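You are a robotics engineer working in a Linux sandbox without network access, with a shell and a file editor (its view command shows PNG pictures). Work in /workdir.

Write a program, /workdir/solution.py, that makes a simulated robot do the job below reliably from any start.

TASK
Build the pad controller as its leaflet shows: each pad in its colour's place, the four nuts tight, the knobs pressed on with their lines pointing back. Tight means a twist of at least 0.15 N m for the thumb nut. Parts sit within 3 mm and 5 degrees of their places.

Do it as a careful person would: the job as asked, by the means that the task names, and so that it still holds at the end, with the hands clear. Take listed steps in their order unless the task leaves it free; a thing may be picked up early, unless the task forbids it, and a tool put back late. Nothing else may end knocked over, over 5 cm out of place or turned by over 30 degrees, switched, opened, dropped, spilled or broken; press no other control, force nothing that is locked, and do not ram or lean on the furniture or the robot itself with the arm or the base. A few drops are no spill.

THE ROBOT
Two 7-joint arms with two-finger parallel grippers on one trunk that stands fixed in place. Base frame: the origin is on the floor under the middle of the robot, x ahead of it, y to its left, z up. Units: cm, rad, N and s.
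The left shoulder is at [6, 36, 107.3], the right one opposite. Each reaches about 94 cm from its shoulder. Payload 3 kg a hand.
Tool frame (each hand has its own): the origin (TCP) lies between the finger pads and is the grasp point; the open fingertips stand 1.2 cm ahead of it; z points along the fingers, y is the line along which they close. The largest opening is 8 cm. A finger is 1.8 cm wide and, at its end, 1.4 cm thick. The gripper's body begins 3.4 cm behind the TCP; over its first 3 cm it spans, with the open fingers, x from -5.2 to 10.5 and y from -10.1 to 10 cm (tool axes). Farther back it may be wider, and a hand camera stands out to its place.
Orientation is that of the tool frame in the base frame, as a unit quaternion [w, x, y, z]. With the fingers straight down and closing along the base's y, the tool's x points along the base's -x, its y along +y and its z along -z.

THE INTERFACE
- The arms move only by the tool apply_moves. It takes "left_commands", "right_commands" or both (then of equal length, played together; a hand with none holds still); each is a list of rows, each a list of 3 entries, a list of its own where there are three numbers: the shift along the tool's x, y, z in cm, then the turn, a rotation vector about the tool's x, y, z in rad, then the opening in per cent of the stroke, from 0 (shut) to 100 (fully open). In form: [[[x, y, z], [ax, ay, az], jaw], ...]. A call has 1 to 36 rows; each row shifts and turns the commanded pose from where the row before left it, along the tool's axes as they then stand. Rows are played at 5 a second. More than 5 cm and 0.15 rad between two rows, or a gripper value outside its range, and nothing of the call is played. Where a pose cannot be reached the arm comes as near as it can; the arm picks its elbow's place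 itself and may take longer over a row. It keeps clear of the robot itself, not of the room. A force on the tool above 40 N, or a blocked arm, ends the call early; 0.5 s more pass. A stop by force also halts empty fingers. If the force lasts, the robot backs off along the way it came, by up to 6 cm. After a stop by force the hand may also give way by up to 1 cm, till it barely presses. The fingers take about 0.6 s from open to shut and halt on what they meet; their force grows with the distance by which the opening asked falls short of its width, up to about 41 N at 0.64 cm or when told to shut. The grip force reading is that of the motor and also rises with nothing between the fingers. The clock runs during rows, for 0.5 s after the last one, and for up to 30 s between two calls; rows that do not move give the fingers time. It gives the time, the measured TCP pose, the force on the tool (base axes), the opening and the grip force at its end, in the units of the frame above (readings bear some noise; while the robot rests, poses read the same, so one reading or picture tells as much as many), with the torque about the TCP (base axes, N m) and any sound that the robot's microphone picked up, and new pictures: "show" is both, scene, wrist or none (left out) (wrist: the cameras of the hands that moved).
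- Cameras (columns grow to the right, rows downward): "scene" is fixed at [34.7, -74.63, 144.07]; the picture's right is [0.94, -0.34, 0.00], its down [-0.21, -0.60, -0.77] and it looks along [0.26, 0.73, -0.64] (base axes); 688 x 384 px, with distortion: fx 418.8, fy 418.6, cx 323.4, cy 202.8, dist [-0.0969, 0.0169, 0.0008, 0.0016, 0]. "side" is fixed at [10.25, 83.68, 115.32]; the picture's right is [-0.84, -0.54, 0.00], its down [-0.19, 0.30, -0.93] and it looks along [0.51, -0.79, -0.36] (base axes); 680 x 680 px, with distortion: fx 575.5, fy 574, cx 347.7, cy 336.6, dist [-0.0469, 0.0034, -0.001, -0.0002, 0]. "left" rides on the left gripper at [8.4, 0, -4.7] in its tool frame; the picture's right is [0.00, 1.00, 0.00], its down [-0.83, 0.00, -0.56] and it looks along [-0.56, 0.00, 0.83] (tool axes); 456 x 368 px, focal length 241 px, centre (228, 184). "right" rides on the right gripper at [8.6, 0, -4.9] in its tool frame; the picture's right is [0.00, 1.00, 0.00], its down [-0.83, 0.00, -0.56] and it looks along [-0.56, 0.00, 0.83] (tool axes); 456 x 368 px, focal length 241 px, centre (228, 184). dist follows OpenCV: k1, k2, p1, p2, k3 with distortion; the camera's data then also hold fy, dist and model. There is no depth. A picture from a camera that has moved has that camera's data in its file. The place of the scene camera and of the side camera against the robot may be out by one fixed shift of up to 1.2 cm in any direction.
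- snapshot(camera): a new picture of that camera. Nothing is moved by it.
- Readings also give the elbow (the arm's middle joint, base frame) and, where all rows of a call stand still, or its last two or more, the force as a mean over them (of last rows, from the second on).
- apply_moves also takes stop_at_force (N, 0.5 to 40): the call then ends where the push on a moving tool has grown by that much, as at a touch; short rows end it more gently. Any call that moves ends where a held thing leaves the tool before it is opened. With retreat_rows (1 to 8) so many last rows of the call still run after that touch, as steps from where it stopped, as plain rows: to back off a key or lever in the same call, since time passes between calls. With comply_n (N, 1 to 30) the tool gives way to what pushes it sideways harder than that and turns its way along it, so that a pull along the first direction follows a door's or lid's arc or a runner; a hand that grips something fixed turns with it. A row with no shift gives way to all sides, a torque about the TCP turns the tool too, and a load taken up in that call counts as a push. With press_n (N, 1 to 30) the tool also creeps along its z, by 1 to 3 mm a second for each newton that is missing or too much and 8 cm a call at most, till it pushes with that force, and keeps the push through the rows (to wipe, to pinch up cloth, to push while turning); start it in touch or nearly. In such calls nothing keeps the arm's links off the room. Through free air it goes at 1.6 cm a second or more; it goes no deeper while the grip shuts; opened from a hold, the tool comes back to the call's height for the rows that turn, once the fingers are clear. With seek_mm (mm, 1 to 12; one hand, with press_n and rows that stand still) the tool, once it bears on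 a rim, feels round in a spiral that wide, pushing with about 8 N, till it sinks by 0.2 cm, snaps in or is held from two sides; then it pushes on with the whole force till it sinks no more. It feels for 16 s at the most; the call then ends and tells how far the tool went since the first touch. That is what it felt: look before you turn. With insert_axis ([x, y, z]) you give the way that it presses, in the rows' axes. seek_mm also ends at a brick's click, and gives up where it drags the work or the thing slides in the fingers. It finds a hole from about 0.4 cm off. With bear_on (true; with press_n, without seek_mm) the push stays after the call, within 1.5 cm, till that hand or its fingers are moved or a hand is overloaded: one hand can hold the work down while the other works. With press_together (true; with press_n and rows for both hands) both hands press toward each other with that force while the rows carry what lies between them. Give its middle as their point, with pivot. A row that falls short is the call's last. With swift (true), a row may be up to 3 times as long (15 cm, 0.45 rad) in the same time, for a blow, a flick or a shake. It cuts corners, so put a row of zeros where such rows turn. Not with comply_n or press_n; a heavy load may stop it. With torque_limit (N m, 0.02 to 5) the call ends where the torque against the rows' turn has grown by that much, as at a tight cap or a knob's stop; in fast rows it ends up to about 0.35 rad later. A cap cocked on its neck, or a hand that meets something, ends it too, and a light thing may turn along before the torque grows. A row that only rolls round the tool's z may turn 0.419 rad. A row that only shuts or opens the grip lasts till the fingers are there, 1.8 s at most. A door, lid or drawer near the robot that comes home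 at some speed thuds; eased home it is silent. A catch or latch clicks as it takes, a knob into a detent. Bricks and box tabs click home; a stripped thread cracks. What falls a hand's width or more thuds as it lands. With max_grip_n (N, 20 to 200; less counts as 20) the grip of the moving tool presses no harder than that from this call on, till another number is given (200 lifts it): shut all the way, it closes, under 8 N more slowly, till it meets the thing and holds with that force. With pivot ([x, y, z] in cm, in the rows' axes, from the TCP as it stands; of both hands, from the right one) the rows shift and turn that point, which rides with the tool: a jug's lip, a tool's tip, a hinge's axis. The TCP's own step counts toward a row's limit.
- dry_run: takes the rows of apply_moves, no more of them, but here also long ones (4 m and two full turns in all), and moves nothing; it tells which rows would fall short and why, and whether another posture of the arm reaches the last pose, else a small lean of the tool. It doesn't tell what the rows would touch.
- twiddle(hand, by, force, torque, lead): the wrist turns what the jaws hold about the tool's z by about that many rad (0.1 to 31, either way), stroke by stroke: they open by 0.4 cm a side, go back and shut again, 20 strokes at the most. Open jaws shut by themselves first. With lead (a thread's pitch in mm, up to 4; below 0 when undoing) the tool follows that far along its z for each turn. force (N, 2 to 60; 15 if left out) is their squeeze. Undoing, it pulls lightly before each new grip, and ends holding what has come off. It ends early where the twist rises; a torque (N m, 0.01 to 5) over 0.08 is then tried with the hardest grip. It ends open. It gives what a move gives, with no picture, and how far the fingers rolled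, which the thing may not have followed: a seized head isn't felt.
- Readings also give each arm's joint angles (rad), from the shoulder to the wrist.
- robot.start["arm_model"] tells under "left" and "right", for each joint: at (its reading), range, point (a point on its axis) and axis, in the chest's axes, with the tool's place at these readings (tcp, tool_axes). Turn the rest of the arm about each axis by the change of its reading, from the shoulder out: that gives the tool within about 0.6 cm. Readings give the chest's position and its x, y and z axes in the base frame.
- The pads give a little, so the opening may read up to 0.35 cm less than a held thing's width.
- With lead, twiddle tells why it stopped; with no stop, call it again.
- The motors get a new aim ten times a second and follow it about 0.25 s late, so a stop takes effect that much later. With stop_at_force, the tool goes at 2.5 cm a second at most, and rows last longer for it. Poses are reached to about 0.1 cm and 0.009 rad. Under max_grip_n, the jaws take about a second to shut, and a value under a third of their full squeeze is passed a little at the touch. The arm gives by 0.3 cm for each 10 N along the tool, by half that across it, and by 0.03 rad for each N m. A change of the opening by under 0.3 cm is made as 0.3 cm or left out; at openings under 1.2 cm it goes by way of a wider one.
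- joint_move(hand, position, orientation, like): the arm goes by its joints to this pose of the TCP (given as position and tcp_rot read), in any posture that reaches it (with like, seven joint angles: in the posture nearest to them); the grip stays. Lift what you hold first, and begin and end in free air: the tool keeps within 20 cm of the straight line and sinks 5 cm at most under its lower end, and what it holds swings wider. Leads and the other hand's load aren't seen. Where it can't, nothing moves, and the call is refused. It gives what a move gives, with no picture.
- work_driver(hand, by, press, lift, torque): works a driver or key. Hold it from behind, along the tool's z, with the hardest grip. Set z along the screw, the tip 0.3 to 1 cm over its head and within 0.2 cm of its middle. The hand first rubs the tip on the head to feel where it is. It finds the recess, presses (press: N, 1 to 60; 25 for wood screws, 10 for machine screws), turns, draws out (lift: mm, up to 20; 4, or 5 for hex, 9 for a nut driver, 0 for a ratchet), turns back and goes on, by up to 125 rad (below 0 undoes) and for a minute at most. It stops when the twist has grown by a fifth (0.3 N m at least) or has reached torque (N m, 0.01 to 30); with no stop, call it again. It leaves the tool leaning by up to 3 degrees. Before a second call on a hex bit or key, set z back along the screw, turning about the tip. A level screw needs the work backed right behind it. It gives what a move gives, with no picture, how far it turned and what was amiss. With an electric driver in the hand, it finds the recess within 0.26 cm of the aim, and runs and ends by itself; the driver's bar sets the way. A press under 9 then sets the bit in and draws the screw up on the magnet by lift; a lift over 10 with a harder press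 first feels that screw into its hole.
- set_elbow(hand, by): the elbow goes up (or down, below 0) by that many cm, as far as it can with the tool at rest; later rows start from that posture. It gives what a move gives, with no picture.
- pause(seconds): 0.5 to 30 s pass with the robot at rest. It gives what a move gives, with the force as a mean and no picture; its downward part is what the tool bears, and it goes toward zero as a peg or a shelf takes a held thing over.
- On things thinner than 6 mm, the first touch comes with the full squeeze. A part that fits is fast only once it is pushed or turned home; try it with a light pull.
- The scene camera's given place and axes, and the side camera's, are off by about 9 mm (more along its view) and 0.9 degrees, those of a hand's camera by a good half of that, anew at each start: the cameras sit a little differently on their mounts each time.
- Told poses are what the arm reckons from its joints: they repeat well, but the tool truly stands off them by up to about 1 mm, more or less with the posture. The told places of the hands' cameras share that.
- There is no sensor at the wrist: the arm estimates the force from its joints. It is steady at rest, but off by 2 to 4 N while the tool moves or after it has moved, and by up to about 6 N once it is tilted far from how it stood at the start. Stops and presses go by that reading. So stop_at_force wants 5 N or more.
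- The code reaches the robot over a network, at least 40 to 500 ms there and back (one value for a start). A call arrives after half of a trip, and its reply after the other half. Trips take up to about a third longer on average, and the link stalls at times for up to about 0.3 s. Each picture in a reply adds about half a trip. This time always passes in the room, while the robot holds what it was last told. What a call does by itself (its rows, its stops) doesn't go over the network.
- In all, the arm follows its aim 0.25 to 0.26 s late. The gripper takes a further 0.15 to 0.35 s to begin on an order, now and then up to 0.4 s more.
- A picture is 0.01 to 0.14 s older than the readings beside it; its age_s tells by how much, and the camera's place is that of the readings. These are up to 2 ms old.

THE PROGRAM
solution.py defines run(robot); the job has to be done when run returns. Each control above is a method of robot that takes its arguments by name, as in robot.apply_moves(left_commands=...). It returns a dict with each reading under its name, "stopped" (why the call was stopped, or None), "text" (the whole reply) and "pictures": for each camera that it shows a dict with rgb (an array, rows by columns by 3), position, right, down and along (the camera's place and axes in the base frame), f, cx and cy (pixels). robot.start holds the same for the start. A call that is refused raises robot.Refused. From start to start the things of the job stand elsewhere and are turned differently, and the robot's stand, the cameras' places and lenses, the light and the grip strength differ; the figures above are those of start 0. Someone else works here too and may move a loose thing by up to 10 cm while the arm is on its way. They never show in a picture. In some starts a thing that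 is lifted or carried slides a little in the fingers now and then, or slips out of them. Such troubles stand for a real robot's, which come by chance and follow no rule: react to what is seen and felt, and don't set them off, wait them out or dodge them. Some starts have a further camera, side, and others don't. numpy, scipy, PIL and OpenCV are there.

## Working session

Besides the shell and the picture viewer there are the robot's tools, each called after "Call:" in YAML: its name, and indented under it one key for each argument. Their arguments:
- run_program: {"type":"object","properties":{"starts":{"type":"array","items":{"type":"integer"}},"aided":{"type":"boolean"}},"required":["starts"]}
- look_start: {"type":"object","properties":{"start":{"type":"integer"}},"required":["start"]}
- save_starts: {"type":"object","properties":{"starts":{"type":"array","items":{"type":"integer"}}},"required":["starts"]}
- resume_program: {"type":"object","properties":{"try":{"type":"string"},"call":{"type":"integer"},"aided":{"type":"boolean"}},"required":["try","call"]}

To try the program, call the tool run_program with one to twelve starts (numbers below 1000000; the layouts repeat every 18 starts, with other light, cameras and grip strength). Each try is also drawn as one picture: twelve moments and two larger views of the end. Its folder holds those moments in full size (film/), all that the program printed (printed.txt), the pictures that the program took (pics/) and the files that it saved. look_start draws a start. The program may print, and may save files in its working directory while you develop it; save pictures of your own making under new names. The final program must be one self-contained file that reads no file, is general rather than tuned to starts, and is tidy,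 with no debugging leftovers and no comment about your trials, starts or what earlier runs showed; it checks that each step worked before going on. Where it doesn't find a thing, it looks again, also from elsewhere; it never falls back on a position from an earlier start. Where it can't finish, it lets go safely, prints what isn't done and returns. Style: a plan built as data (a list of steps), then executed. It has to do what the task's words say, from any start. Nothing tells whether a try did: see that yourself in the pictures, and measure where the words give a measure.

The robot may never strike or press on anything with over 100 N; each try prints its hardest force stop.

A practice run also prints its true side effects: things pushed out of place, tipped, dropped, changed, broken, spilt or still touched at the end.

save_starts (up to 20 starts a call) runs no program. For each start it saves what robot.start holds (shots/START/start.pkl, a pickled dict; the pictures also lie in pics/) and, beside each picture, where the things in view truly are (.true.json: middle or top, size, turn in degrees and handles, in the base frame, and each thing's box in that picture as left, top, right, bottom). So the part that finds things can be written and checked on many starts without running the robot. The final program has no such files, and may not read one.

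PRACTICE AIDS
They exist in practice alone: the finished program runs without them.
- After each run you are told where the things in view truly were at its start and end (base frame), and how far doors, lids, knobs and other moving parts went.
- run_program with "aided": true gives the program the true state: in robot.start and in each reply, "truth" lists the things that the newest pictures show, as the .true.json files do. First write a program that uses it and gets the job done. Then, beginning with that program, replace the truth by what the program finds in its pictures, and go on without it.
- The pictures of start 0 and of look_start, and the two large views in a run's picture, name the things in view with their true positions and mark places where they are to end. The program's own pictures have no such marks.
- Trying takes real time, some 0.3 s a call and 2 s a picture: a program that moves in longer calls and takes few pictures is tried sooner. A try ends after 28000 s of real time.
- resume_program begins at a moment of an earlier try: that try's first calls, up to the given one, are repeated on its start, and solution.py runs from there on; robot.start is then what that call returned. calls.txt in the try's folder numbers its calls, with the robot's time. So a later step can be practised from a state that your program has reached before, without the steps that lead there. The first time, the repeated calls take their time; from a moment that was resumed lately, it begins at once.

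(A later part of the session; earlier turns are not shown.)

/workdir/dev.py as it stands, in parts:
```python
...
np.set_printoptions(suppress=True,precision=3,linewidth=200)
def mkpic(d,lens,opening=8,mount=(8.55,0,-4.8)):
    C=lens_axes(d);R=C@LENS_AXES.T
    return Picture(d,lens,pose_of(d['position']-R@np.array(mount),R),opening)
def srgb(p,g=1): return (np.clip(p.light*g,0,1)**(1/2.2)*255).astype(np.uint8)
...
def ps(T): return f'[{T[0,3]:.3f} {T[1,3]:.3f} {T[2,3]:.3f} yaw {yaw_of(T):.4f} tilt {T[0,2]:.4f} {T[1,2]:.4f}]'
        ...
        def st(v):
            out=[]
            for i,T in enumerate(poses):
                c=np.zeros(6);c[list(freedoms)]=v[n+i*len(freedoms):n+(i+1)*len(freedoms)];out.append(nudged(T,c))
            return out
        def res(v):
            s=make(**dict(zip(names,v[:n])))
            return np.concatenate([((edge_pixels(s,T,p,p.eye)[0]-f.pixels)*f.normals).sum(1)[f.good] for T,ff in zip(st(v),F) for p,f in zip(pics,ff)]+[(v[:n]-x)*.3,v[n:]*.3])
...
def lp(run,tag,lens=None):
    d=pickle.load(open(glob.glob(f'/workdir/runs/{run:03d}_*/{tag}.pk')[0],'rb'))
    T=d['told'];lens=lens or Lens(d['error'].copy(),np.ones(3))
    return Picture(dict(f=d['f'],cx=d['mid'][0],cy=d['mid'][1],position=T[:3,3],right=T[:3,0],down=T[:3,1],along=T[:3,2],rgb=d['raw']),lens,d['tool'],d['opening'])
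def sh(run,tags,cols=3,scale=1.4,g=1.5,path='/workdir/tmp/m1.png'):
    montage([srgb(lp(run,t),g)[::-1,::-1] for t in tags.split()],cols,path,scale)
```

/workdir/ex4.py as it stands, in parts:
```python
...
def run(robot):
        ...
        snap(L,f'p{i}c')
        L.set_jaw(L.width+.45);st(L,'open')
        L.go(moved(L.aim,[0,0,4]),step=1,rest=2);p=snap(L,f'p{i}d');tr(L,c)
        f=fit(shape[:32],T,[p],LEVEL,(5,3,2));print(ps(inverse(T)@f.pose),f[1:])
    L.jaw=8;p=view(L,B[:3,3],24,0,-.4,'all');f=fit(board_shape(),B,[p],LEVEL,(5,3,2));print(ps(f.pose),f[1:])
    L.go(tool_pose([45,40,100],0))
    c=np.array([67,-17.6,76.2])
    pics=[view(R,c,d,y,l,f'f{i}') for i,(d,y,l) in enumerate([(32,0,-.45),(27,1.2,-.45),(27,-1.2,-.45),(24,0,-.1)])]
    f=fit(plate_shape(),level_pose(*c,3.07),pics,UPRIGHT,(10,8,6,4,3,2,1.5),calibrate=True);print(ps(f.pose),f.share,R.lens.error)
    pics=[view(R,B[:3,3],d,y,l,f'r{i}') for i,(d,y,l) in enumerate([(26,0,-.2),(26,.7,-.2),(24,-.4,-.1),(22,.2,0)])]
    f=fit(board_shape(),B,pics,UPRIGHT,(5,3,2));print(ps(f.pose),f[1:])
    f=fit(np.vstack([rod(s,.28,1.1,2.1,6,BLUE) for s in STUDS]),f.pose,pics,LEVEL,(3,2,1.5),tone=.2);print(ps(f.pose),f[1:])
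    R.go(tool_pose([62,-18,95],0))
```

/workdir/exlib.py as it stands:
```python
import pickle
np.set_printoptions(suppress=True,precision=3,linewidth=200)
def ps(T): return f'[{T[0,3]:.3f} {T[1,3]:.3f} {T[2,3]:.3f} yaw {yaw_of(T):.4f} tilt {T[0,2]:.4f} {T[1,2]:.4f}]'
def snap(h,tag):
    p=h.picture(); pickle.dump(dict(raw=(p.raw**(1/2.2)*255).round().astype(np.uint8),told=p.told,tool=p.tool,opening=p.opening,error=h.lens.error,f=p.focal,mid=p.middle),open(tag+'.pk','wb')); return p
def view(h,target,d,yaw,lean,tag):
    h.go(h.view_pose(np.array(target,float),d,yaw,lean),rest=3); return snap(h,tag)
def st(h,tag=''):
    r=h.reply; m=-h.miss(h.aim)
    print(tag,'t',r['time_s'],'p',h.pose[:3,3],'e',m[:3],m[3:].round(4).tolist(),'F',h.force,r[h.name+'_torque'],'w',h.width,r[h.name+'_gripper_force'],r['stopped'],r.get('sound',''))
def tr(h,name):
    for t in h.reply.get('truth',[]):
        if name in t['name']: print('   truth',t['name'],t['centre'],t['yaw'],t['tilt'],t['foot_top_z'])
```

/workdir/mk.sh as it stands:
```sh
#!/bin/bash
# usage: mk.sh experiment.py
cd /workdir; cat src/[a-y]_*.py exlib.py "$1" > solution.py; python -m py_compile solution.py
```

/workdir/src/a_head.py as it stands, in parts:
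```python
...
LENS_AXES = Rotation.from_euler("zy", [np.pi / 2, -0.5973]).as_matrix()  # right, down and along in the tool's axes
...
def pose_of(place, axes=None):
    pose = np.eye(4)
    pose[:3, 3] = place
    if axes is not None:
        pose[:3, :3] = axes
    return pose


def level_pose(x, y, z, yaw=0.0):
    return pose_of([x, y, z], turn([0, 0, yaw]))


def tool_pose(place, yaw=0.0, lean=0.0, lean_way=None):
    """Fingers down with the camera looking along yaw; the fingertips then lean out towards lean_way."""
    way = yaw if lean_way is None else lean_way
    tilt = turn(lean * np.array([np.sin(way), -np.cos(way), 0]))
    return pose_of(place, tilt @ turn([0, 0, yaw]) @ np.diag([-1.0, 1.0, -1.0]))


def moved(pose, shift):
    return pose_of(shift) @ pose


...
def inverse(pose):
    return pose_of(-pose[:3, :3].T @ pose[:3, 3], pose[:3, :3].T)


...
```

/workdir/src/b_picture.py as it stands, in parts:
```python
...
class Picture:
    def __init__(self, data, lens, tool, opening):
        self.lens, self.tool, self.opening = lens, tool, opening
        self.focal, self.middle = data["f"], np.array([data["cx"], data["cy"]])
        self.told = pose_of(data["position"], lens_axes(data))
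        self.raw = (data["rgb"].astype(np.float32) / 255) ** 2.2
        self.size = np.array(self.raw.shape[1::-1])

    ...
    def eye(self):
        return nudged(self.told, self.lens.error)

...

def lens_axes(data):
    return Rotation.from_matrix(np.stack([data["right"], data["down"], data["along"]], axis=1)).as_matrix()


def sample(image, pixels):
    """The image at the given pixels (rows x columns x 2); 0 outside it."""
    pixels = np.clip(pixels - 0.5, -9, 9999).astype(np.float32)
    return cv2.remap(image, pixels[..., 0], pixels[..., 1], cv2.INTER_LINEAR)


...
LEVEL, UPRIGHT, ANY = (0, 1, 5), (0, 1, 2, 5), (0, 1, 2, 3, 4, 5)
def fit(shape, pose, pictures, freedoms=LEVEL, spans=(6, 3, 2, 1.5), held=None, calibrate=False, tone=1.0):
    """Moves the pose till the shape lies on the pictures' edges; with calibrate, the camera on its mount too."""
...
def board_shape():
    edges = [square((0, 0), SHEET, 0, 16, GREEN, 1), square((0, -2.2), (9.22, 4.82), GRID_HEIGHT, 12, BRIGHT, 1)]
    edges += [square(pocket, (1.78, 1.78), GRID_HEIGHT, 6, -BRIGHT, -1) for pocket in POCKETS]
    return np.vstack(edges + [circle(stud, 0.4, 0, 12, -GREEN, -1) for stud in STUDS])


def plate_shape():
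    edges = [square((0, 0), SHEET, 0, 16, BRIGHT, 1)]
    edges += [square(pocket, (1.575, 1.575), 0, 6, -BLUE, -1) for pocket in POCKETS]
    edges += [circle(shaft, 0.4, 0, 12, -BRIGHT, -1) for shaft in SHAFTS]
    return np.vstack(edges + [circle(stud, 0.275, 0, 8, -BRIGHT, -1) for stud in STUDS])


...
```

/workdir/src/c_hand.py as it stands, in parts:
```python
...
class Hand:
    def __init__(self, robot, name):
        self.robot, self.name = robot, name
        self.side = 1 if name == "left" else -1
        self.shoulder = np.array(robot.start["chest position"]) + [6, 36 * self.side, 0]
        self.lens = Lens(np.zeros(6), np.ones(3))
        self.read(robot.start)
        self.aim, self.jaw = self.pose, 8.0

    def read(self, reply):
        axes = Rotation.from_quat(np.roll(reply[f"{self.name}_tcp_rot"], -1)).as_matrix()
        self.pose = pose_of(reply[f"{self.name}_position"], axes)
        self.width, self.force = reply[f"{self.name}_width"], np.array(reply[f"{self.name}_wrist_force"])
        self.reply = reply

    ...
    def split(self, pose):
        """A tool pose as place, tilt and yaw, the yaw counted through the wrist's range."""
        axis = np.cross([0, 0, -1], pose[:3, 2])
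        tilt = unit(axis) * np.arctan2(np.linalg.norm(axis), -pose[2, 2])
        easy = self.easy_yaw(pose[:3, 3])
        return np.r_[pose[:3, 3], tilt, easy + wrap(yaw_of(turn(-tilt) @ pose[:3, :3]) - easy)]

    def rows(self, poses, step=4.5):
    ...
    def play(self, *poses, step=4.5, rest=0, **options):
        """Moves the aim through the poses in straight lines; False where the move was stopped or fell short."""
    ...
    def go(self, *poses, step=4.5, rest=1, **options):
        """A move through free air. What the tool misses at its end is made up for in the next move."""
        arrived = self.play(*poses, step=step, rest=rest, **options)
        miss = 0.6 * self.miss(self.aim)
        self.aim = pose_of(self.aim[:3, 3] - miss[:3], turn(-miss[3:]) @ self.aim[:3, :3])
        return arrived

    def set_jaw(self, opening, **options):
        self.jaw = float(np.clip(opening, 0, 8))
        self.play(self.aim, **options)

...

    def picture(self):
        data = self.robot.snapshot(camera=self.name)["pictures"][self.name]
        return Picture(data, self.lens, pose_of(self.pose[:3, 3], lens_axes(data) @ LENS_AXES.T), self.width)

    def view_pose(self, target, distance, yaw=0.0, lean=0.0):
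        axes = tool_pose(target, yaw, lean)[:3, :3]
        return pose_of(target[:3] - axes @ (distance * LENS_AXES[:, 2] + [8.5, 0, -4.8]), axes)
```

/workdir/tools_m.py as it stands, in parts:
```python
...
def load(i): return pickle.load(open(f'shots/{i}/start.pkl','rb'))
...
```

View /workdir/tmp/m1.png

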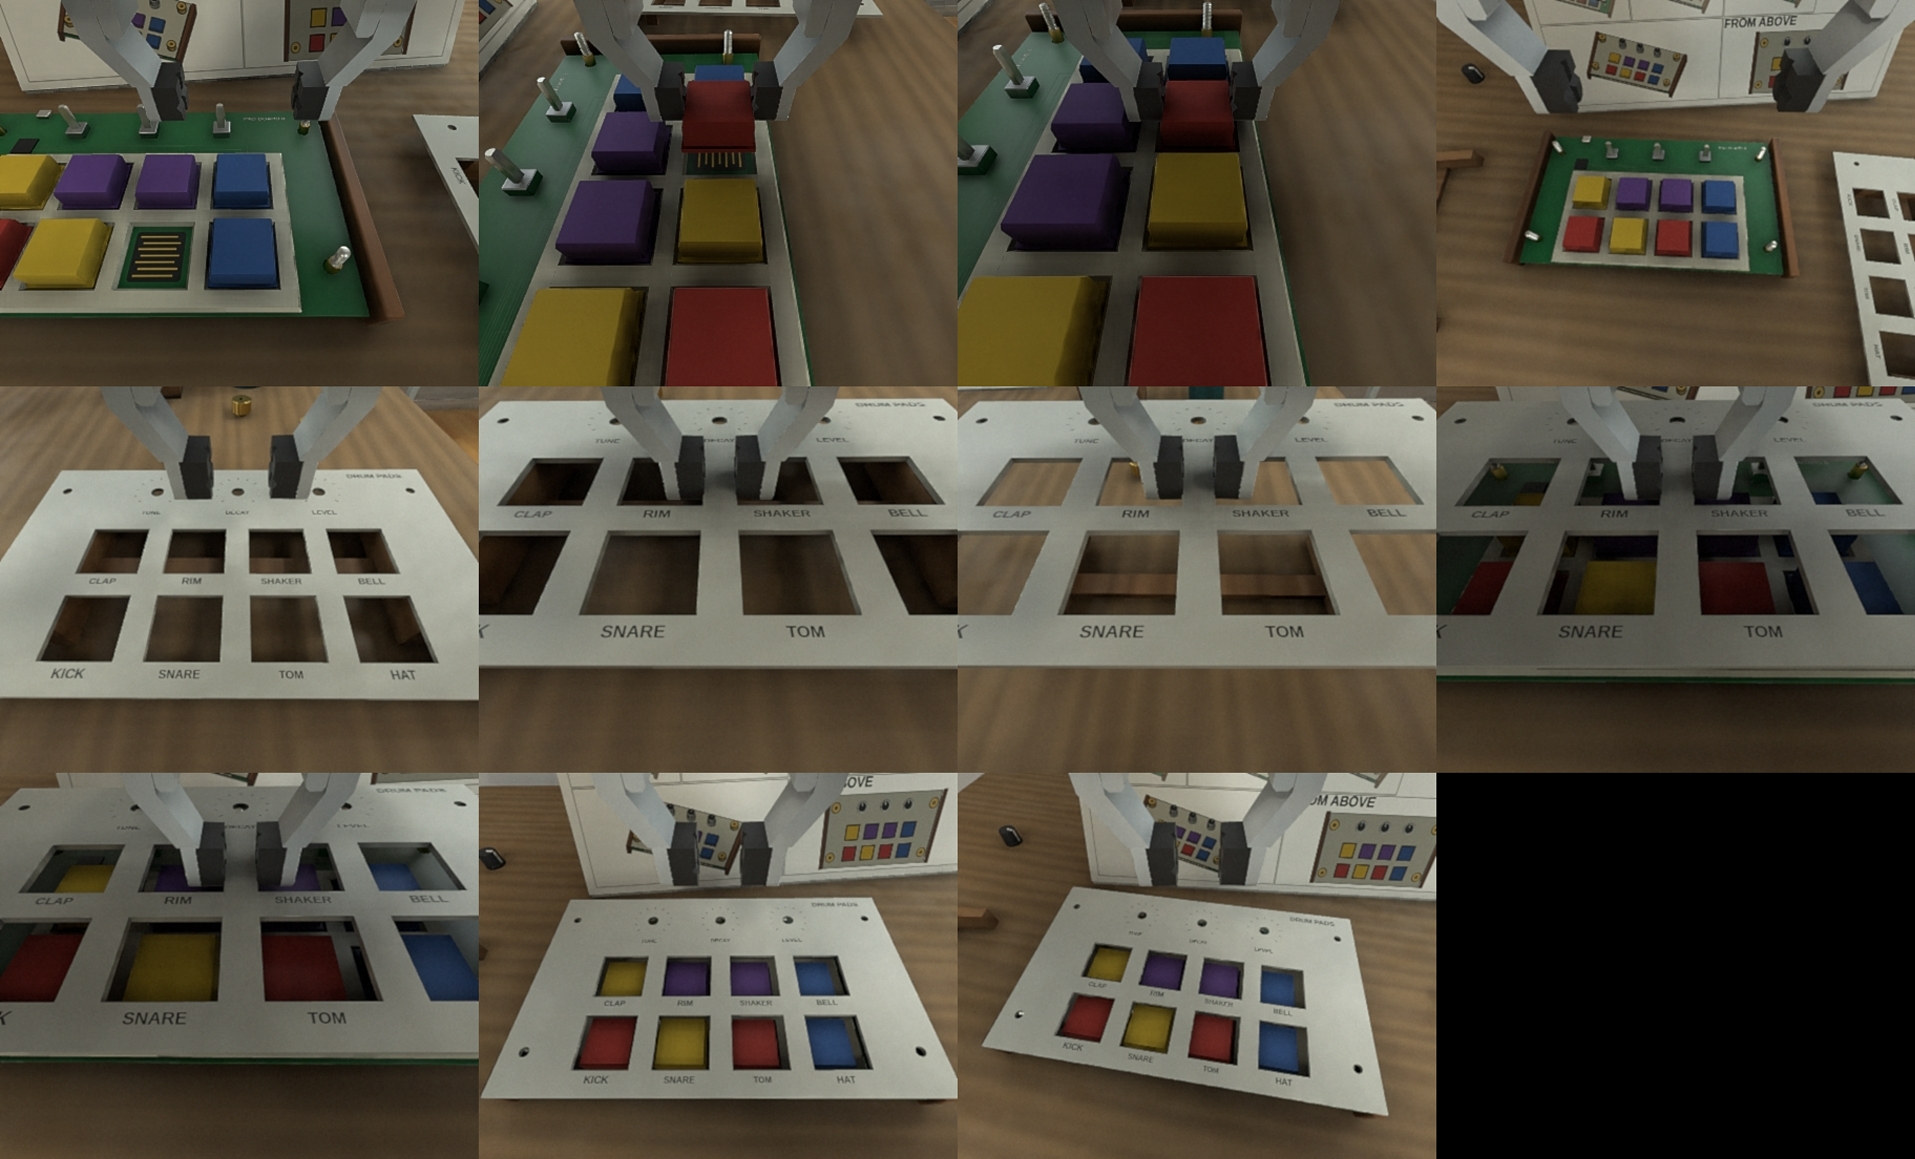

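```bash
cd /workdir; sed -n 245,262p runs/011_start0/calls.txt; python - <<'EOF'
from dev import *
for t in 'g0 g1 g2 g3 g4 g5'.split():
    p=lp(11,t);print(t,(inverse(p.tool)@p.told)[:3,3])
EOF
python - <<'EOF'
s=open('/workdir/src/c_hand.py').read()
s=s.replace('''        self.aim, self.jaw = self.pose, 8.0
''','''        self.aim, self.jaw = self.pose, 8.0
        data = robot.snapshot(camera=name)["pictures"][name]
        self.mount = pose_of(LENS_AXES @ lens_axes(data).T @ (data["position"] - self.pose[:3, 3]), LENS_AXES)
''')
s=s.replace('''        return Picture(data, self.lens, pose_of(self.pose[:3, 3], lens_axes(data) @ LENS_AXES.T), self.width)''','''        return Picture(data, self.lens, pose_of(data["position"], lens_axes(data)) @ inverse(self.mount), self.width)''')
open('/workdir/src/c_hand.py','w').write(s)
EOF
cat > ex6.py <<'EOF'
def both(L,R,a,b,step=1.0):
    ra,rb=L.rows([a],step),R.rows([b],step)
    n=max(len(ra),len(rb))+1
    pad=lambda r,h:r+[[[0,0,0],[0,0,0],h.jaw/.08]]*(n-len(r))
    r=L.robot.apply_moves(left_commands=pad(ra,L),right_commands=pad(rb,R));L.read(r);R.read(r);L.aim,R.aim=a,b
def run(robot):
    L=Hand(robot,'left');R=Hand(robot,'right');print(L.mount[:3,3],R.mount[:3,3])
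    L.lens.error=np.array([ 0.02,0.078,-1.471,-0.003,0.004,0.004]);R.lens.error=np.array([-0.056,0.143,-0.622,0.006,0.009,-0.004])
    P=level_pose(66.821,-17.498,76.283,3.08)
    R.jaw=L.jaw=8
    pics=[]
    for i,(h,y) in enumerate([(14,0),(4.5,-1.5),(4.5,0),(4.5,1.5),(4.5,3.0)]):
        R.go(tool_pose(P[:3,3]+[0,0,h],y),rest=3);pics.append(snap(R,f'k{i}'))
    f=fit(plate_shape(),P,pics,UPRIGHT,(6,4,3,2,1.5),calibrate=True);print(ps(f.pose),f.share,R.lens.error)
    R.go(tool_pose([60,-25,95],1.5))
    B=level_pose(73.75,8.12,75.745,-1.575)
    gl=B@tool_pose([-11.1,-5,2.4],0);gr=B@tool_pose([11.1,-5,2.4],np.pi)
    L.jaw=R.jaw=3
    L.go(moved(gl,[0,0,10]),moved(gl,[0,0,4]),rest=3);p=snap(L,'l');f=fit(board_shape(),B,[p]);print(ps(f.pose),f[1:]);gl=f.pose@tool_pose([-11.1,-5,2.4],0)
    L.go(gl,step=1.5);st(L)
    print(R.go(moved(gr,[0,0,10]),moved(gr,[0,0,4]),rest=3));st(R);print(R.reply['text'][:300]);p=snap(R,'r');f=fit(board_shape(),B,[p]);print(ps(f.pose),f[1:]);gr=f.pose@tool_pose([11.1,-5,2.4],np.pi)
    R.go(gr,step=1.5);st(R)
    L.set_jaw(0);R.set_jaw(0);st(L);st(R)
    for k in range(3):
        both(L,R,moved(L.aim,[-4,0,0]),moved(R.aim,[-4,0,0]));st(L,'L');st(R,'R')
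    L.set_jaw(3);R.set_jaw(3)
    both(L,R,moved(L.aim,[0,0,8]),moved(R.aim,[0,0,8]),3)
    L.go(tool_pose([45,40,100],0))
    p=view(R,B[:3,3]+[-12,0,0],26,0,-.2,'after');f=fit(board_shape(),moved(B,[-12,0,0]),[p],LEVEL,(10,6,4,2));print(ps(f.pose),f[1:])
    R.go(tool_pose([90,-10,95],0));print(R.reply['text'])
    R.go(tool_pose([62,-18,95],0))
EOF
./mk.sh ex6.py
```

```text
245 372.5 s apply_moves
246 372.8 s snapshot
247 374.4 s apply_moves
248 376.7 s apply_moves
249 377.0 s snapshot
250 380.6 s apply_moves
251 383.1 s apply_moves
252 383.4 s snapshot
253 384.6 s apply_moves
254 384.9 s snapshot
255 387.0 s apply_moves
256 387.4 s snapshot
257 392.2 s apply_moves
258 392.6 s snapshot
259 394.6 s apply_moves
260 395.8 s apply_moves
261 397.1 s apply_moves
262 398.3 s apply_moves
g0 [ 8.707 -0.152 -4.811]
g1 [ 8.698 -0.159 -4.794]
g2 [ 8.698 -0.17  -4.792]
g3 [ 8.751  0.078 -4.824]
g4 [ 8.77   0.128 -4.815]
g5 [ 8.767  0.124 -4.82 ]
```

```bash
cd /workdir; python - <<'EOF'
from dev import *
import re
for name,sel in (('left',lambda r,t:r<10 or (r==10 and t[0] in 'pa') or (r==11 and t[0] in 'pb')),('right',lambda r,t:(r==10 and t[0] in 'fr') or (r==11 and t[0] in 'rg'))):
    A=[];b=[];tags=[]
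    for r in range(7,12):
        for f in sorted(glob.glob(f'runs/{r:03d}_*/*.pk')):
            t=os.path.basename(f)[:-3]
            if sel(r,t):
                p=lp(r,t);A.append(np.c_[p.tool[:3,:3],np.eye(3)]);b.append(p.told[:3,3]-p.tool[:3,3]);tags.append((r,t))
    x=np.linalg.lstsq(np.vstack(A),np.concatenate(b),rcond=None)[0];res=np.array([a@x-c for a,c in zip(A,b)])
    print(name,len(A),x,res.std(0),abs(res).max(0))
for i in range(18):
    d=pickle.load(open(f'shots/{i}/start.pkl','rb'))
    o=[]
    for s in ('left','right'):
        c=d['pictures'][s];R=lens_axes(c)@LENS_AXES.T
        o+=list(R.T@(np.array(c['position'])-d[s+'_position']))
    print(i,np.array(o))
EOF
```

```text
left 95 [ 8.449  0.011 -4.682  0.013  0.039  0.007] [0.017 0.017 0.016] [0.054 0.055 0.047]
right 18 [ 8.604 -0.003 -4.909 -0.151  0.102 -0.096] [0.015 0.02  0.025] [0.038 0.049 0.08 ]
0 [ 8.441  0.031 -4.698  8.764  0.108 -4.8  ]
1 [ 8.638 -0.036 -4.887  8.572 -0.159 -4.817]
2 [ 8.654 -0.013 -4.84   8.463  0.139 -4.843]
3 [ 8.604 -0.053 -4.913  8.446 -0.127 -4.797]
4 [ 8.637 -0.012 -4.915  8.643 -0.153 -4.814]
5 [ 8.615 -0.    -4.908  8.728 -0.041 -4.834]
6 [ 8.609 -0.018 -4.909  8.511 -0.212 -4.538]
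7 [ 8.567  0.019 -4.895  8.547  0.112 -4.852]
8 [ 8.609  0.017 -4.883  8.538 -0.118 -4.824]
9 [ 8.574  0.015 -4.894  8.476  0.072 -4.8  ]
10 [ 8.657 -0.002 -4.888  8.659 -0.121 -4.803]
11 [ 8.628 -0.023 -4.93   8.474 -0.107 -4.8  ]
12 [ 8.613 -0.045 -4.885  8.485 -0.084 -4.849]
13 [ 8.621 -0.022 -4.908  8.706 -0.043 -4.837]
14 [ 8.616 -0.027 -4.9    8.455  0.079 -4.792]
15 [ 8.552 -0.009 -4.914  8.409 -0.006 -4.83 ]
16 [ 8.629 -0.014 -4.892  8.58  -0.169 -4.816]
17 [ 8.628 -0.035 -4.904  8.445 -0.118 -4.809]
```

```bash
cd /workdir; python - <<'EOF'
s=open('/workdir/src/c_hand.py').read()
s=s.replace('''        data = robot.snapshot(camera=name)["pictures"][name]
        self.mount = pose_of(LENS_AXES @ lens_axes(data).T @ (data["position"] - self.pose[:3, 3]), LENS_AXES)
''','')
old=s[s.index("    def picture("):s.index("    def view_pose")]
s=s.replace(old,'''    def picture(self):
        self.play(self.aim, show="wrist")
        return Picture(self.reply["pictures"][self.name], self.lens, self.pose[:3, 3], self.width)

''')
s=s.replace("[8.5, 0, -4.8]","MOUNT[:3, 3]")
open('/workdir/src/c_hand.py','w').write(s)
s=open('/workdir/src/b_picture.py').read()
s=s.replace('''    def __init__(self, data, lens, tool, opening):
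        self.lens, self.tool, self.opening = lens, tool, opening
''','''    def __init__(self, data, lens, place, opening):
        axes = Rotation.from_matrix(np.stack([data["right"], data["down"], data["along"]], axis=1)).as_matrix()
        self.lens, self.tool, self.opening = lens, pose_of(place, axes @ MOUNT[:3, :3].T), opening
''').replace('self.told = pose_of(data["position"], lens_axes(data))','self.told = self.tool @ MOUNT')
old=s[s.index("def lens_axes"):s.index("def sample(")]
s=s.replace(old,'')
open('/workdir/src/b_picture.py','w').write(s)
s=open('/workdir/src/a_head.py').read()
s=s.rstrip()+'''


MOUNT = pose_of([8.6, 0, -4.9], LENS_AXES)  # where a hand's camera is meant to sit, in the tool's frame


'''
open('/workdir/src/a_head.py','w').write(s)
s=open('/workdir/dev.py').read()
s=s.replace("lens,d['tool'],d['opening'])","lens,d['tool'][:3,3],d['opening'])")
s=s.replace("def mkpic(","def lens_axes(data): return Rotation.from_matrix(np.stack([data['right'],data['down'],data['along']],axis=1)).as_matrix()\ndef mkpic(").replace("Picture(d,lens,pose_of(d['position']-R@np.array(mount),R),opening)","Picture(d,lens,d['position']-R@np.array(mount),opening)")
open('/workdir/dev.py','w').write(s)
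s=open('/workdir/ex6.py').read()
s=s.replace(";print(L.mount[:3,3],R.mount[:3,3])","").replace("rest=3","rest=2")
s=s.replace("    L.lens.error=np.array([ 0.02,0.078,-1.471,-0.003,0.004,0.004]);R.lens.error=np.array([-0.056,0.143,-0.622,0.006,0.009,-0.004])","    L.lens.error=np.array([ 0.02,0.078,-1.2,-0.003,0.004,0.004])")
s=s.replace("P=level_pose(66.821,-17.498,76.283,3.08)","P=level_pose(67,-17.6,76.2,3.08)").replace("(6,4,3,2,1.5),calibrate","(10,8,6,4,3,2,1.5),calibrate").replace("B=level_pose(73.75,8.12,75.745,-1.575)","B=level_pose(73.8,8.12,75.745,-1.575)")
s=s.replace("    R.go(tool_pose([60,-25,95],1.5))\n","""    R.go(tool_pose([55,-35,95],1.5))
    B=level_pose(73.8,8.12,75.745,-1.575);pics=[]
    for i,(h,y) in enumerate([(14,0),(6,1.3),(6,-.2),(6,-1.7),(6,-3.2)]):
        L.go(tool_pose(B[:3,3]+[-3,0,h],y),rest=2);pics.append(snap(L,f'm{i}'))
    f=fit(board_shape(),B,pics,UPRIGHT,(10,8,6,4,3,2,1.5),calibrate=True);print(ps(f.pose),f.share,L.lens.error)
""")
open('/workdir/ex6.py','w').write(s)
EOF
sed -i 's/rest=3); return snap/rest=2); return snap/' exlib.py; ./mk.sh ex6.py
```

```text
(no output)
```

Call:
resume_program:
  try: "runs/011_start0"
  call: 250
  aided: true

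```text
start 0: the program ran to its end; ended at 474 s after 40 calls; force stops 0; side effects: none; picture: runs/012_start0/film.png
truly, at the start (base frame, cm): pad circuit board middle [68.9, 32.8, 77.3], turned 7.0 degrees; face plate middle [67.0, -17.6, 76.1], turned 176.0 degrees; yellow drum pad middle [61.4, 3.8, 74.7], turned -79.0 degrees; purple drum pad middle [57.6, 12.1, 74.7], turned 33.0 degrees; purple drum pad middle [48.4, -8.2, 74.7], turned -61.0 degrees; blue drum pad middle [50.4, 7.8, 74.7], turned 64.0 degrees; red drum pad middle [51.0, 20.0, 74.7], turned -24.0 degrees; yellow drum pad middle [55.3, 1.3, 74.7], turned 98.0 degrees; red drum pad middle [58.7, -4.8, 74.7], turned -67.0 degrees; blue drum pad middle [57.4, 19.2, 74.7], turned 117.0 degrees; thumb nut middle [59.3, -33.3, 74.7], turned -135.0 degrees; thumb nut middle [65.3, -38.4, 74.7], turned 54.0 degrees; thumb nut middle [53.2, -37.6, 74.7], turned 56.0 degrees; thumb nut middle [71.3, -30.8, 74.7], turned 43.0 degrees; black knob middle [55.3, 44.5, 74.9], turned -83.0 degrees; black knob middle [68.8, 46.0, 74.9], turned -67.0 degrees
truly, at the end (base frame, cm): pad circuit board middle [62.0, 8.1, 76.9], turned -90.0 degrees; face plate middle [67.0, -17.6, 76.1], turned 176.0 degrees; yellow drum pad middle [62.0, 14.6, 76.5], turned -90.0 degrees; purple drum pad middle [62.0, 10.3, 76.5], turned -90.0 degrees; purple drum pad middle [62.1, 5.9, 76.5], turned -90.0 degrees; blue drum pad middle [62.1, 1.5, 76.5], turned 1.0 degrees; red drum pad middle [57.6, 14.6, 76.5], turned 1.0 degrees; yellow drum pad middle [57.6, 10.2, 76.5], turned 0.0 degrees; red drum pad middle [57.6, 5.8, 76.5], turned -179.0 degrees; blue drum pad middle [54.5, 0.8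, 74.7], turned 90.0 degrees; thumb nut middle [59.3, -33.3, 74.7], turned -135.0 degrees; thumb nut middle [65.3, -38.4, 74.7], turned 54.0 degrees; thumb nut middle [53.2, -37.6, 74.7], turned 56.0 degrees; thumb nut middle [71.3, -30.8, 74.7], turned 43.0 degrees; black knob middle [55.3, 44.5, 74.9], turned -83.0 degrees; black knob middle [68.8, 46.0, 74.9], turned -67.0 degrees
-2.34, -0.69]
left_torque: [0.2, -0.14, -0.12]
left_width: 3.01
left_gripper_force: 0.1
left_joint angles: [-0.342, 0.885, 0.654, 1.754, -0.745, 
[73.466 8.459 75.745 yaw -1.5176 tilt 0.0000 0.0000] (np.float64(0.27722772277227725), 28)
 t 442.0 p [69.06 -2.85 78.15] e [-0.002  0.016  0.002] [-0.0017, -0.0006, 0.0013] F [0.1 1.2 0.6] [-0.25, -0.04, -0.06] w 3.01 0.1 None 
 t 444.9 p [68.76 19.7  78.12] e [-0.015  0.029 -0.004] [0.002, -0.0008, -0.0003] F [-0.5 -2.6 -0.1] [0.23, -0.09, -0.14] w 0.43 21.1 None 
 t 446.3 p [69.02 -2.88 78.02] e [-0.042 -0.014 -0.128] [-0.0003, 0.0008, 0.0013] F [-1.4  1.1  1.4] [-0.06, -0.03, 0.0] w 0.43 40.9 None 
L t 449.2 p [64.83 19.67 78.06] e [ 0.055 -0.001 -0.064] [0.0005, 0.0034, -0.0017] F [ 0.2 -2.  -4.6] [-0.15, 0.06, -0.12] w 0.45 21.2 None 
R t 449.2 p [65.   -2.88 78.13] e [-0.062 -0.014 -0.018] [0.0024, 0.0037, 0.0013] F [0.7 0.6 1.4] [0.08, 0.33, -0.09] w 0.43 40.5 None 
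L t 451.2 p [60.86 19.64 78.18] e [ 0.085 -0.031  0.056] [0.002, -0.0008, -0.0003] F [ 1.  -0.9 -0.5] [-0.23, 0.08, -0.17] w 0.43 20.6 None 
R t 451.2 p [61.09 -2.93 78.05] e [ 0.028 -0.064 -0.098] [0.0025, 0.0009, 0.0028] F [0.4 1.1 0.8] [0.0, 0.24, -0.01] w 0.43 40.8 None 
L t 454.0 p [56.85 19.63 78.25] e [ 0.075 -0.041  0.126] [0.002, -0.0008, -0.0003] F [-3.1  0.2  0.1] [-0.15, -0.11, -0.01] w 0.43 20.6 None 
R t 454.0 p [57.06 -2.95 78.09] e [-0.002 -0.084 -0.058] [0.0025, 0.0009, 0.0013] F [-0.3 -0.2  1.9] [0.07, 0.31, -0.05] w 0.43 41.2 None 
[61.280 8.255 75.745 yaw -1.5159 tilt 0.0000 0.0000] (np.float64(0.35294117647058826), 72)
time_s: 470.7
left_position: [44.97, 39.98, 99.9]
left_tcp_rot: [0.001, -0.001, 1.0, -0.003]
left_wrist_force: [-2.7, -1.3, -0.9]
left_torque: [-0.07, -0.15, -0.05]
left_width: 3.04
left_gripper_force: 0.0
left_joint angles: [-0.927, -0.541, 0.827, 2.646, 0.494, 0.942, -0.482]
left_elbow: [3.99, 23.18, 137.3]
right_position: [77.32, -2.82, 94.19]
right_tcp_rot: [-0.042, 0.0, 0.999, 0.0]
right_wrist_force: [0.2, -0.6, 0.4]
right_torque: [-0.01, 0.22, 0.01]
right_width: 3.02
right_gripper_force: 0.1
right_joint angles: [0.384, 1.203, 0.152, 0.469, -0.106, 1.55, 0.452]
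right_elbow: [35.61, -22.69, 111.1]
right hand out of reach, approached as far as the arm can: row 5 (row 5: the arm is stretched; short by 1.3 cm and 0.0 rad)
right joints allow a turn about the tool's z of: [1.571, -4.189]
chest position: [-0.0, -0.02, 107.29]
chest axes: [[1.0, -0.0001, -0.0001], [0.0001, 1.0, 0.0001], [0.0001, -0.0001, 1.0]]
```

```bash
cd /workdir; cat runs/012_start0/printed.txt | cut -c1-190; tail -2 runs/012_start0/calls.txt
```

```text
[66.987 -17.616 75.000 yaw 3.1205 tilt 0.0000 0.0000] 1.0 [-0.402 -0.629  0.531  0.005  0.032 -0.036]
[73.836 8.158 75.260 yaw -1.5408 tilt 0.0000 0.0000] 0.8615560640732265 [-0.309 -0.163 -0.834 -0.002  0.022 -0.02 ]
[74.132 8.743 75.745 yaw -1.5405 tilt 0.0000 0.0000] (np.float64(0.48484848484848486), 48)
 t 435.8 p [68.76 19.66 78.11] e [-0.015 -0.011 -0.014] [0.0006, 0.0006, -0.0003] F [-1.7 -1.6  0.5] [0.03, -0.1, -0.03] w 3.01 0.0 None 
True
 t 439.1 p [68.78 -2.98 82.13] e [ 0.011 -0.008 -0.006] [0.0, 0.0011, -0.0017] F [ 0.8 -0.5  0.8] [0.0, 0.28, -0.18] w 3.01 0.0 None 
time_s: 439.1
left_position: [68.79, 19.68, 78.12]
left_tcp_rot: [-0.001, 0.697, 0.718, 0.0]
left_wrist_force: [-1.4, -2.3, -0.8]
left_mean force: [-1.42, -2.34, -0.69]
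left_torque: [0.2, -0.14, -0.12]
left_width: 3.01
left_gripper_force: 0.1
left_joint angles: [-0.342, 0.885, 0.654, 1.754, -0.745, 
[73.466 8.459 75.745 yaw -1.5176 tilt 0.0000 0.0000] (np.float64(0.27722772277227725), 28)
 t 442.0 p [69.06 -2.85 78.15] e [-0.002  0.016  0.002] [-0.0017, -0.0006, 0.0013] F [0.1 1.2 0.6] [-0.25, -0.04, -0.06] w 3.01 0.1 None 
 t 444.9 p [68.76 19.7  78.12] e [-0.015  0.029 -0.004] [0.002, -0.0008, -0.0003] F [-0.5 -2.6 -0.1] [0.23, -0.09, -0.14] w 0.43 21.1 None 
 t 446.3 p [69.02 -2.88 78.02] e [-0.042 -0.014 -0.128] [-0.0003, 0.0008, 0.0013] F [-1.4  1.1  1.4] [-0.06, -0.03, 0.0] w 0.43 40.9 None 
L t 449.2 p [64.83 19.67 78.06] e [ 0.055 -0.001 -0.064] [0.0005, 0.0034, -0.0017] F [ 0.2 -2.  -4.6] [-0.15, 0.06, -0.12] w 0.45 21.2 None 
R t 449.2 p [65.   -2.88 78.13] e [-0.062 -0.014 -0.018] [0.0024, 0.0037, 0.0013] F [0.7 0.6 1.4] [0.08, 0.33, -0.09] w 0.43 40.5 None 
L t 451.2 p [60.86 19.64 78.18] e [ 0.085 -0.031  0.056] [0.002, -0.0008, -0.0003] F [ 1.  -0.9 -0.5] [-0.23, 0.08, -0.17] w 0.43 20.6 None 
R t 451.2 p [61.09 -2.93 78.05] e [ 0.028 -0.064 -0.098] [0.0025, 0.0009, 0.0028] F [0.4 1.1 0.8] [0.0, 0.24, -0.01] w 0.43 40.8 None 
L t 454.0 p [56.85 19.63 78.25] e [ 0.075 -0.041  0.126] [0.002, -0.0008, -0.0003] F [-3.1  0.2  0.1] [-0.15, -0.11, -0.01] w 0.43 20.6 None 
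R t 454.0 p [57.06 -2.95 78.09] e [-0.002 -0.084 -0.058] [0.0025, 0.0009, 0.0013] F [-0.3 -0.2  1.9] [0.07, 0.31, -0.05] w 0.43 41.2 None 
[61.280 8.255 75.745 yaw -1.5159 tilt 0.0000 0.0000] (np.float64(0.35294117647058826), 72)
time_s: 470.7
left_position: [44.97, 39.98, 99.9]
left_tcp_rot: [0.001, -0.001, 1.0, -0.003]
left_wrist_force: [-2.7, -1.3, -0.9]
left_torque: [-0.07, -0.15, -0.05]
left_width: 3.04
left_gripper_force: 0.0
left_joint angles: [-0.927, -0.541, 0.827, 2.646, 0.494, 0.942, -0.482]
left_elbow: [3.99, 23.18, 137.3]
right_position: [77.32, -2.82, 94.19]
right_tcp_rot: [-0.042, 0.0, 0.999, 0.0]
right_wrist_force: [0.2, -0.6, 0.4]
right_torque: [-0.01, 0.22, 0.01]
right_width: 3.02
right_gripper_force: 0.1
right_joint angles: [0.384, 1.203, 0.152, 0.469, -0.106, 1.55, 0.452]
right_elbow: [35.61, -22.69, 111.1]
right hand out of reach, approached as far as the arm can: row 5 (row 5: the arm is stretched; short by 1.3 cm and 0.0 rad)
right joints allow a turn about the tool's z of: [1.571, -4.189]
chest position: [-0.0, -0.02, 107.29]
chest axes: [[1.0, -0.0001, -0.0001], [0.0001, 1.0, 0.0001], [0.0001, -0.0001, 1.0]]
289 470.7 s apply_moves
290 473.4 s apply_moves
```

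```bash
cd /workdir; python - <<'EOF'
from dev import *
sh(12,'k0 k1 k2 k3 k4 m0 m1 m2 m3 m4 l r after',5,.85)
EOF
```

```text
(no output)
```

View /workdir/tmp/m1.png

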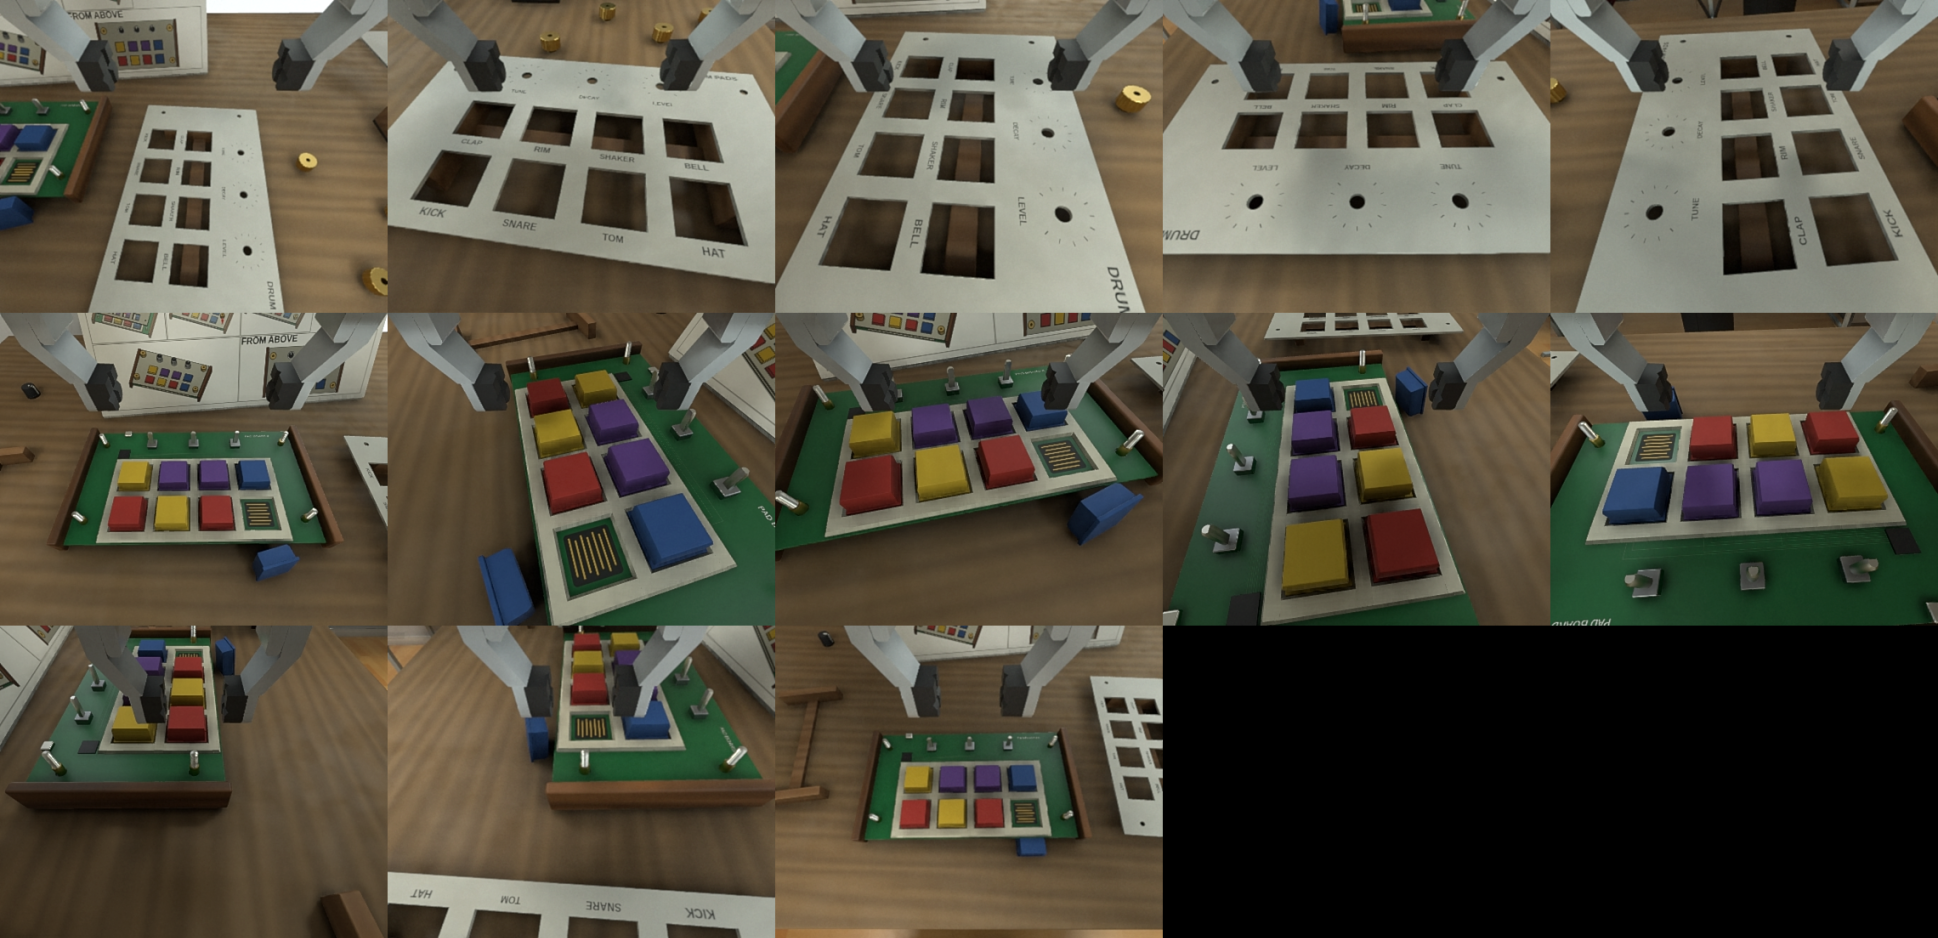

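View /workdir/runs/012_start0/film.png

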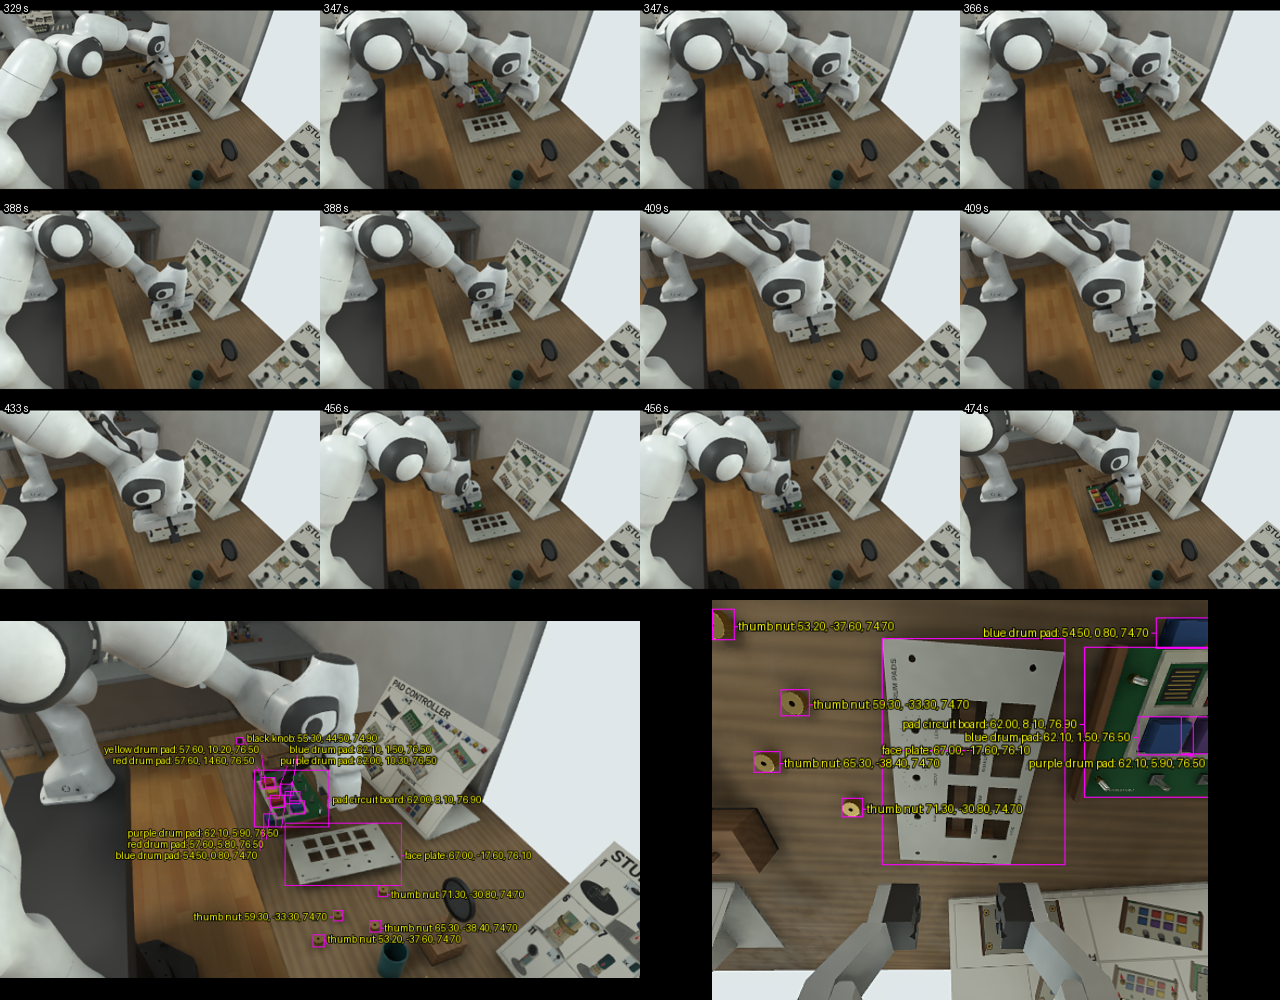

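```bash
cd /workdir; ls runs/012_start0/film runs/012_start0/pics | head -50; diff <(head -250 runs/011_start0/calls.txt) <(head -250 runs/012_start0/calls.txt) | head -10
```

```text
runs/012_start0/film:
00_329s.png
01_347s.png
02_347s.png
03_366s.png
04_388s.png
05_388s.png
06_409s.png
07_409s.png
08_433s.png
09_456s.png
10_456s.png
11_474s.png

runs/012_start0/pics:
294_right.json
294_right.png
297_right.json
297_right.png
299_right.json
299_right.png
301_right.json
301_right.png
303_right.json
303_right.png
307_left.json
307_left.png
309_left.json
309_left.png
311_left.json
311_left.png
313_left.json
313_left.png
315_left.json
315_left.png
318_left.json
318_left.png
321_right.json
321_right.png
334_right.json
334_right.png
238,250c238,250
< 238 363.7 s apply_moves
< 239 364.9 s apply_moves
< 240 366.2 s apply_moves
< 241 367.4 s apply_moves
< 242 368.6 s apply_moves
< 243 370.0 s apply_moves
< 244 371.2 s apply_moves
< 245 372.5 s apply_moves
< 246 372.8 s snapshot
```

```bash
cd /workdir; grep -n "truth red" runs/010_start0/printed.txt; sed -n 236,252p runs/012_start0/calls.txt; python - <<'EOF'
from dev import *
sh(10,'p0a p1a p2a p2b p3a p3d p4d p5a p5b p5d p6a p6b',4,.85)
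EOF
```

```text
58:   truth red drum pad [69.1, 14.7, 76.5] 0.0 0 [75.8, 77.3]
59:   truth red drum pad [58.7, -4.8, 74.7] -67.0 0 [74.0, 75.5]
82:   truth red drum pad [69.3, 14.8, 76.5] 0.0 0 [75.8, 77.3]
83:   truth red drum pad [58.0, 3.6, 74.7] -69.0 0 [74.0, 75.5]
236 361.5 s apply_moves
237 361.9 s snapshot
238 363.6 s apply_moves
239 364.8 s apply_moves
240 366.1 s apply_moves
241 367.3 s apply_moves
242 368.5 s apply_moves
243 369.9 s apply_moves
244 371.1 s apply_moves
245 372.4 s apply_moves
246 372.7 s snapshot
247 374.8 s apply_moves
248 377.0 s apply_moves
249 377.3 s snapshot
250 380.9 s apply_moves
251 383.0 s apply_moves
252 384.1 s apply_moves
```

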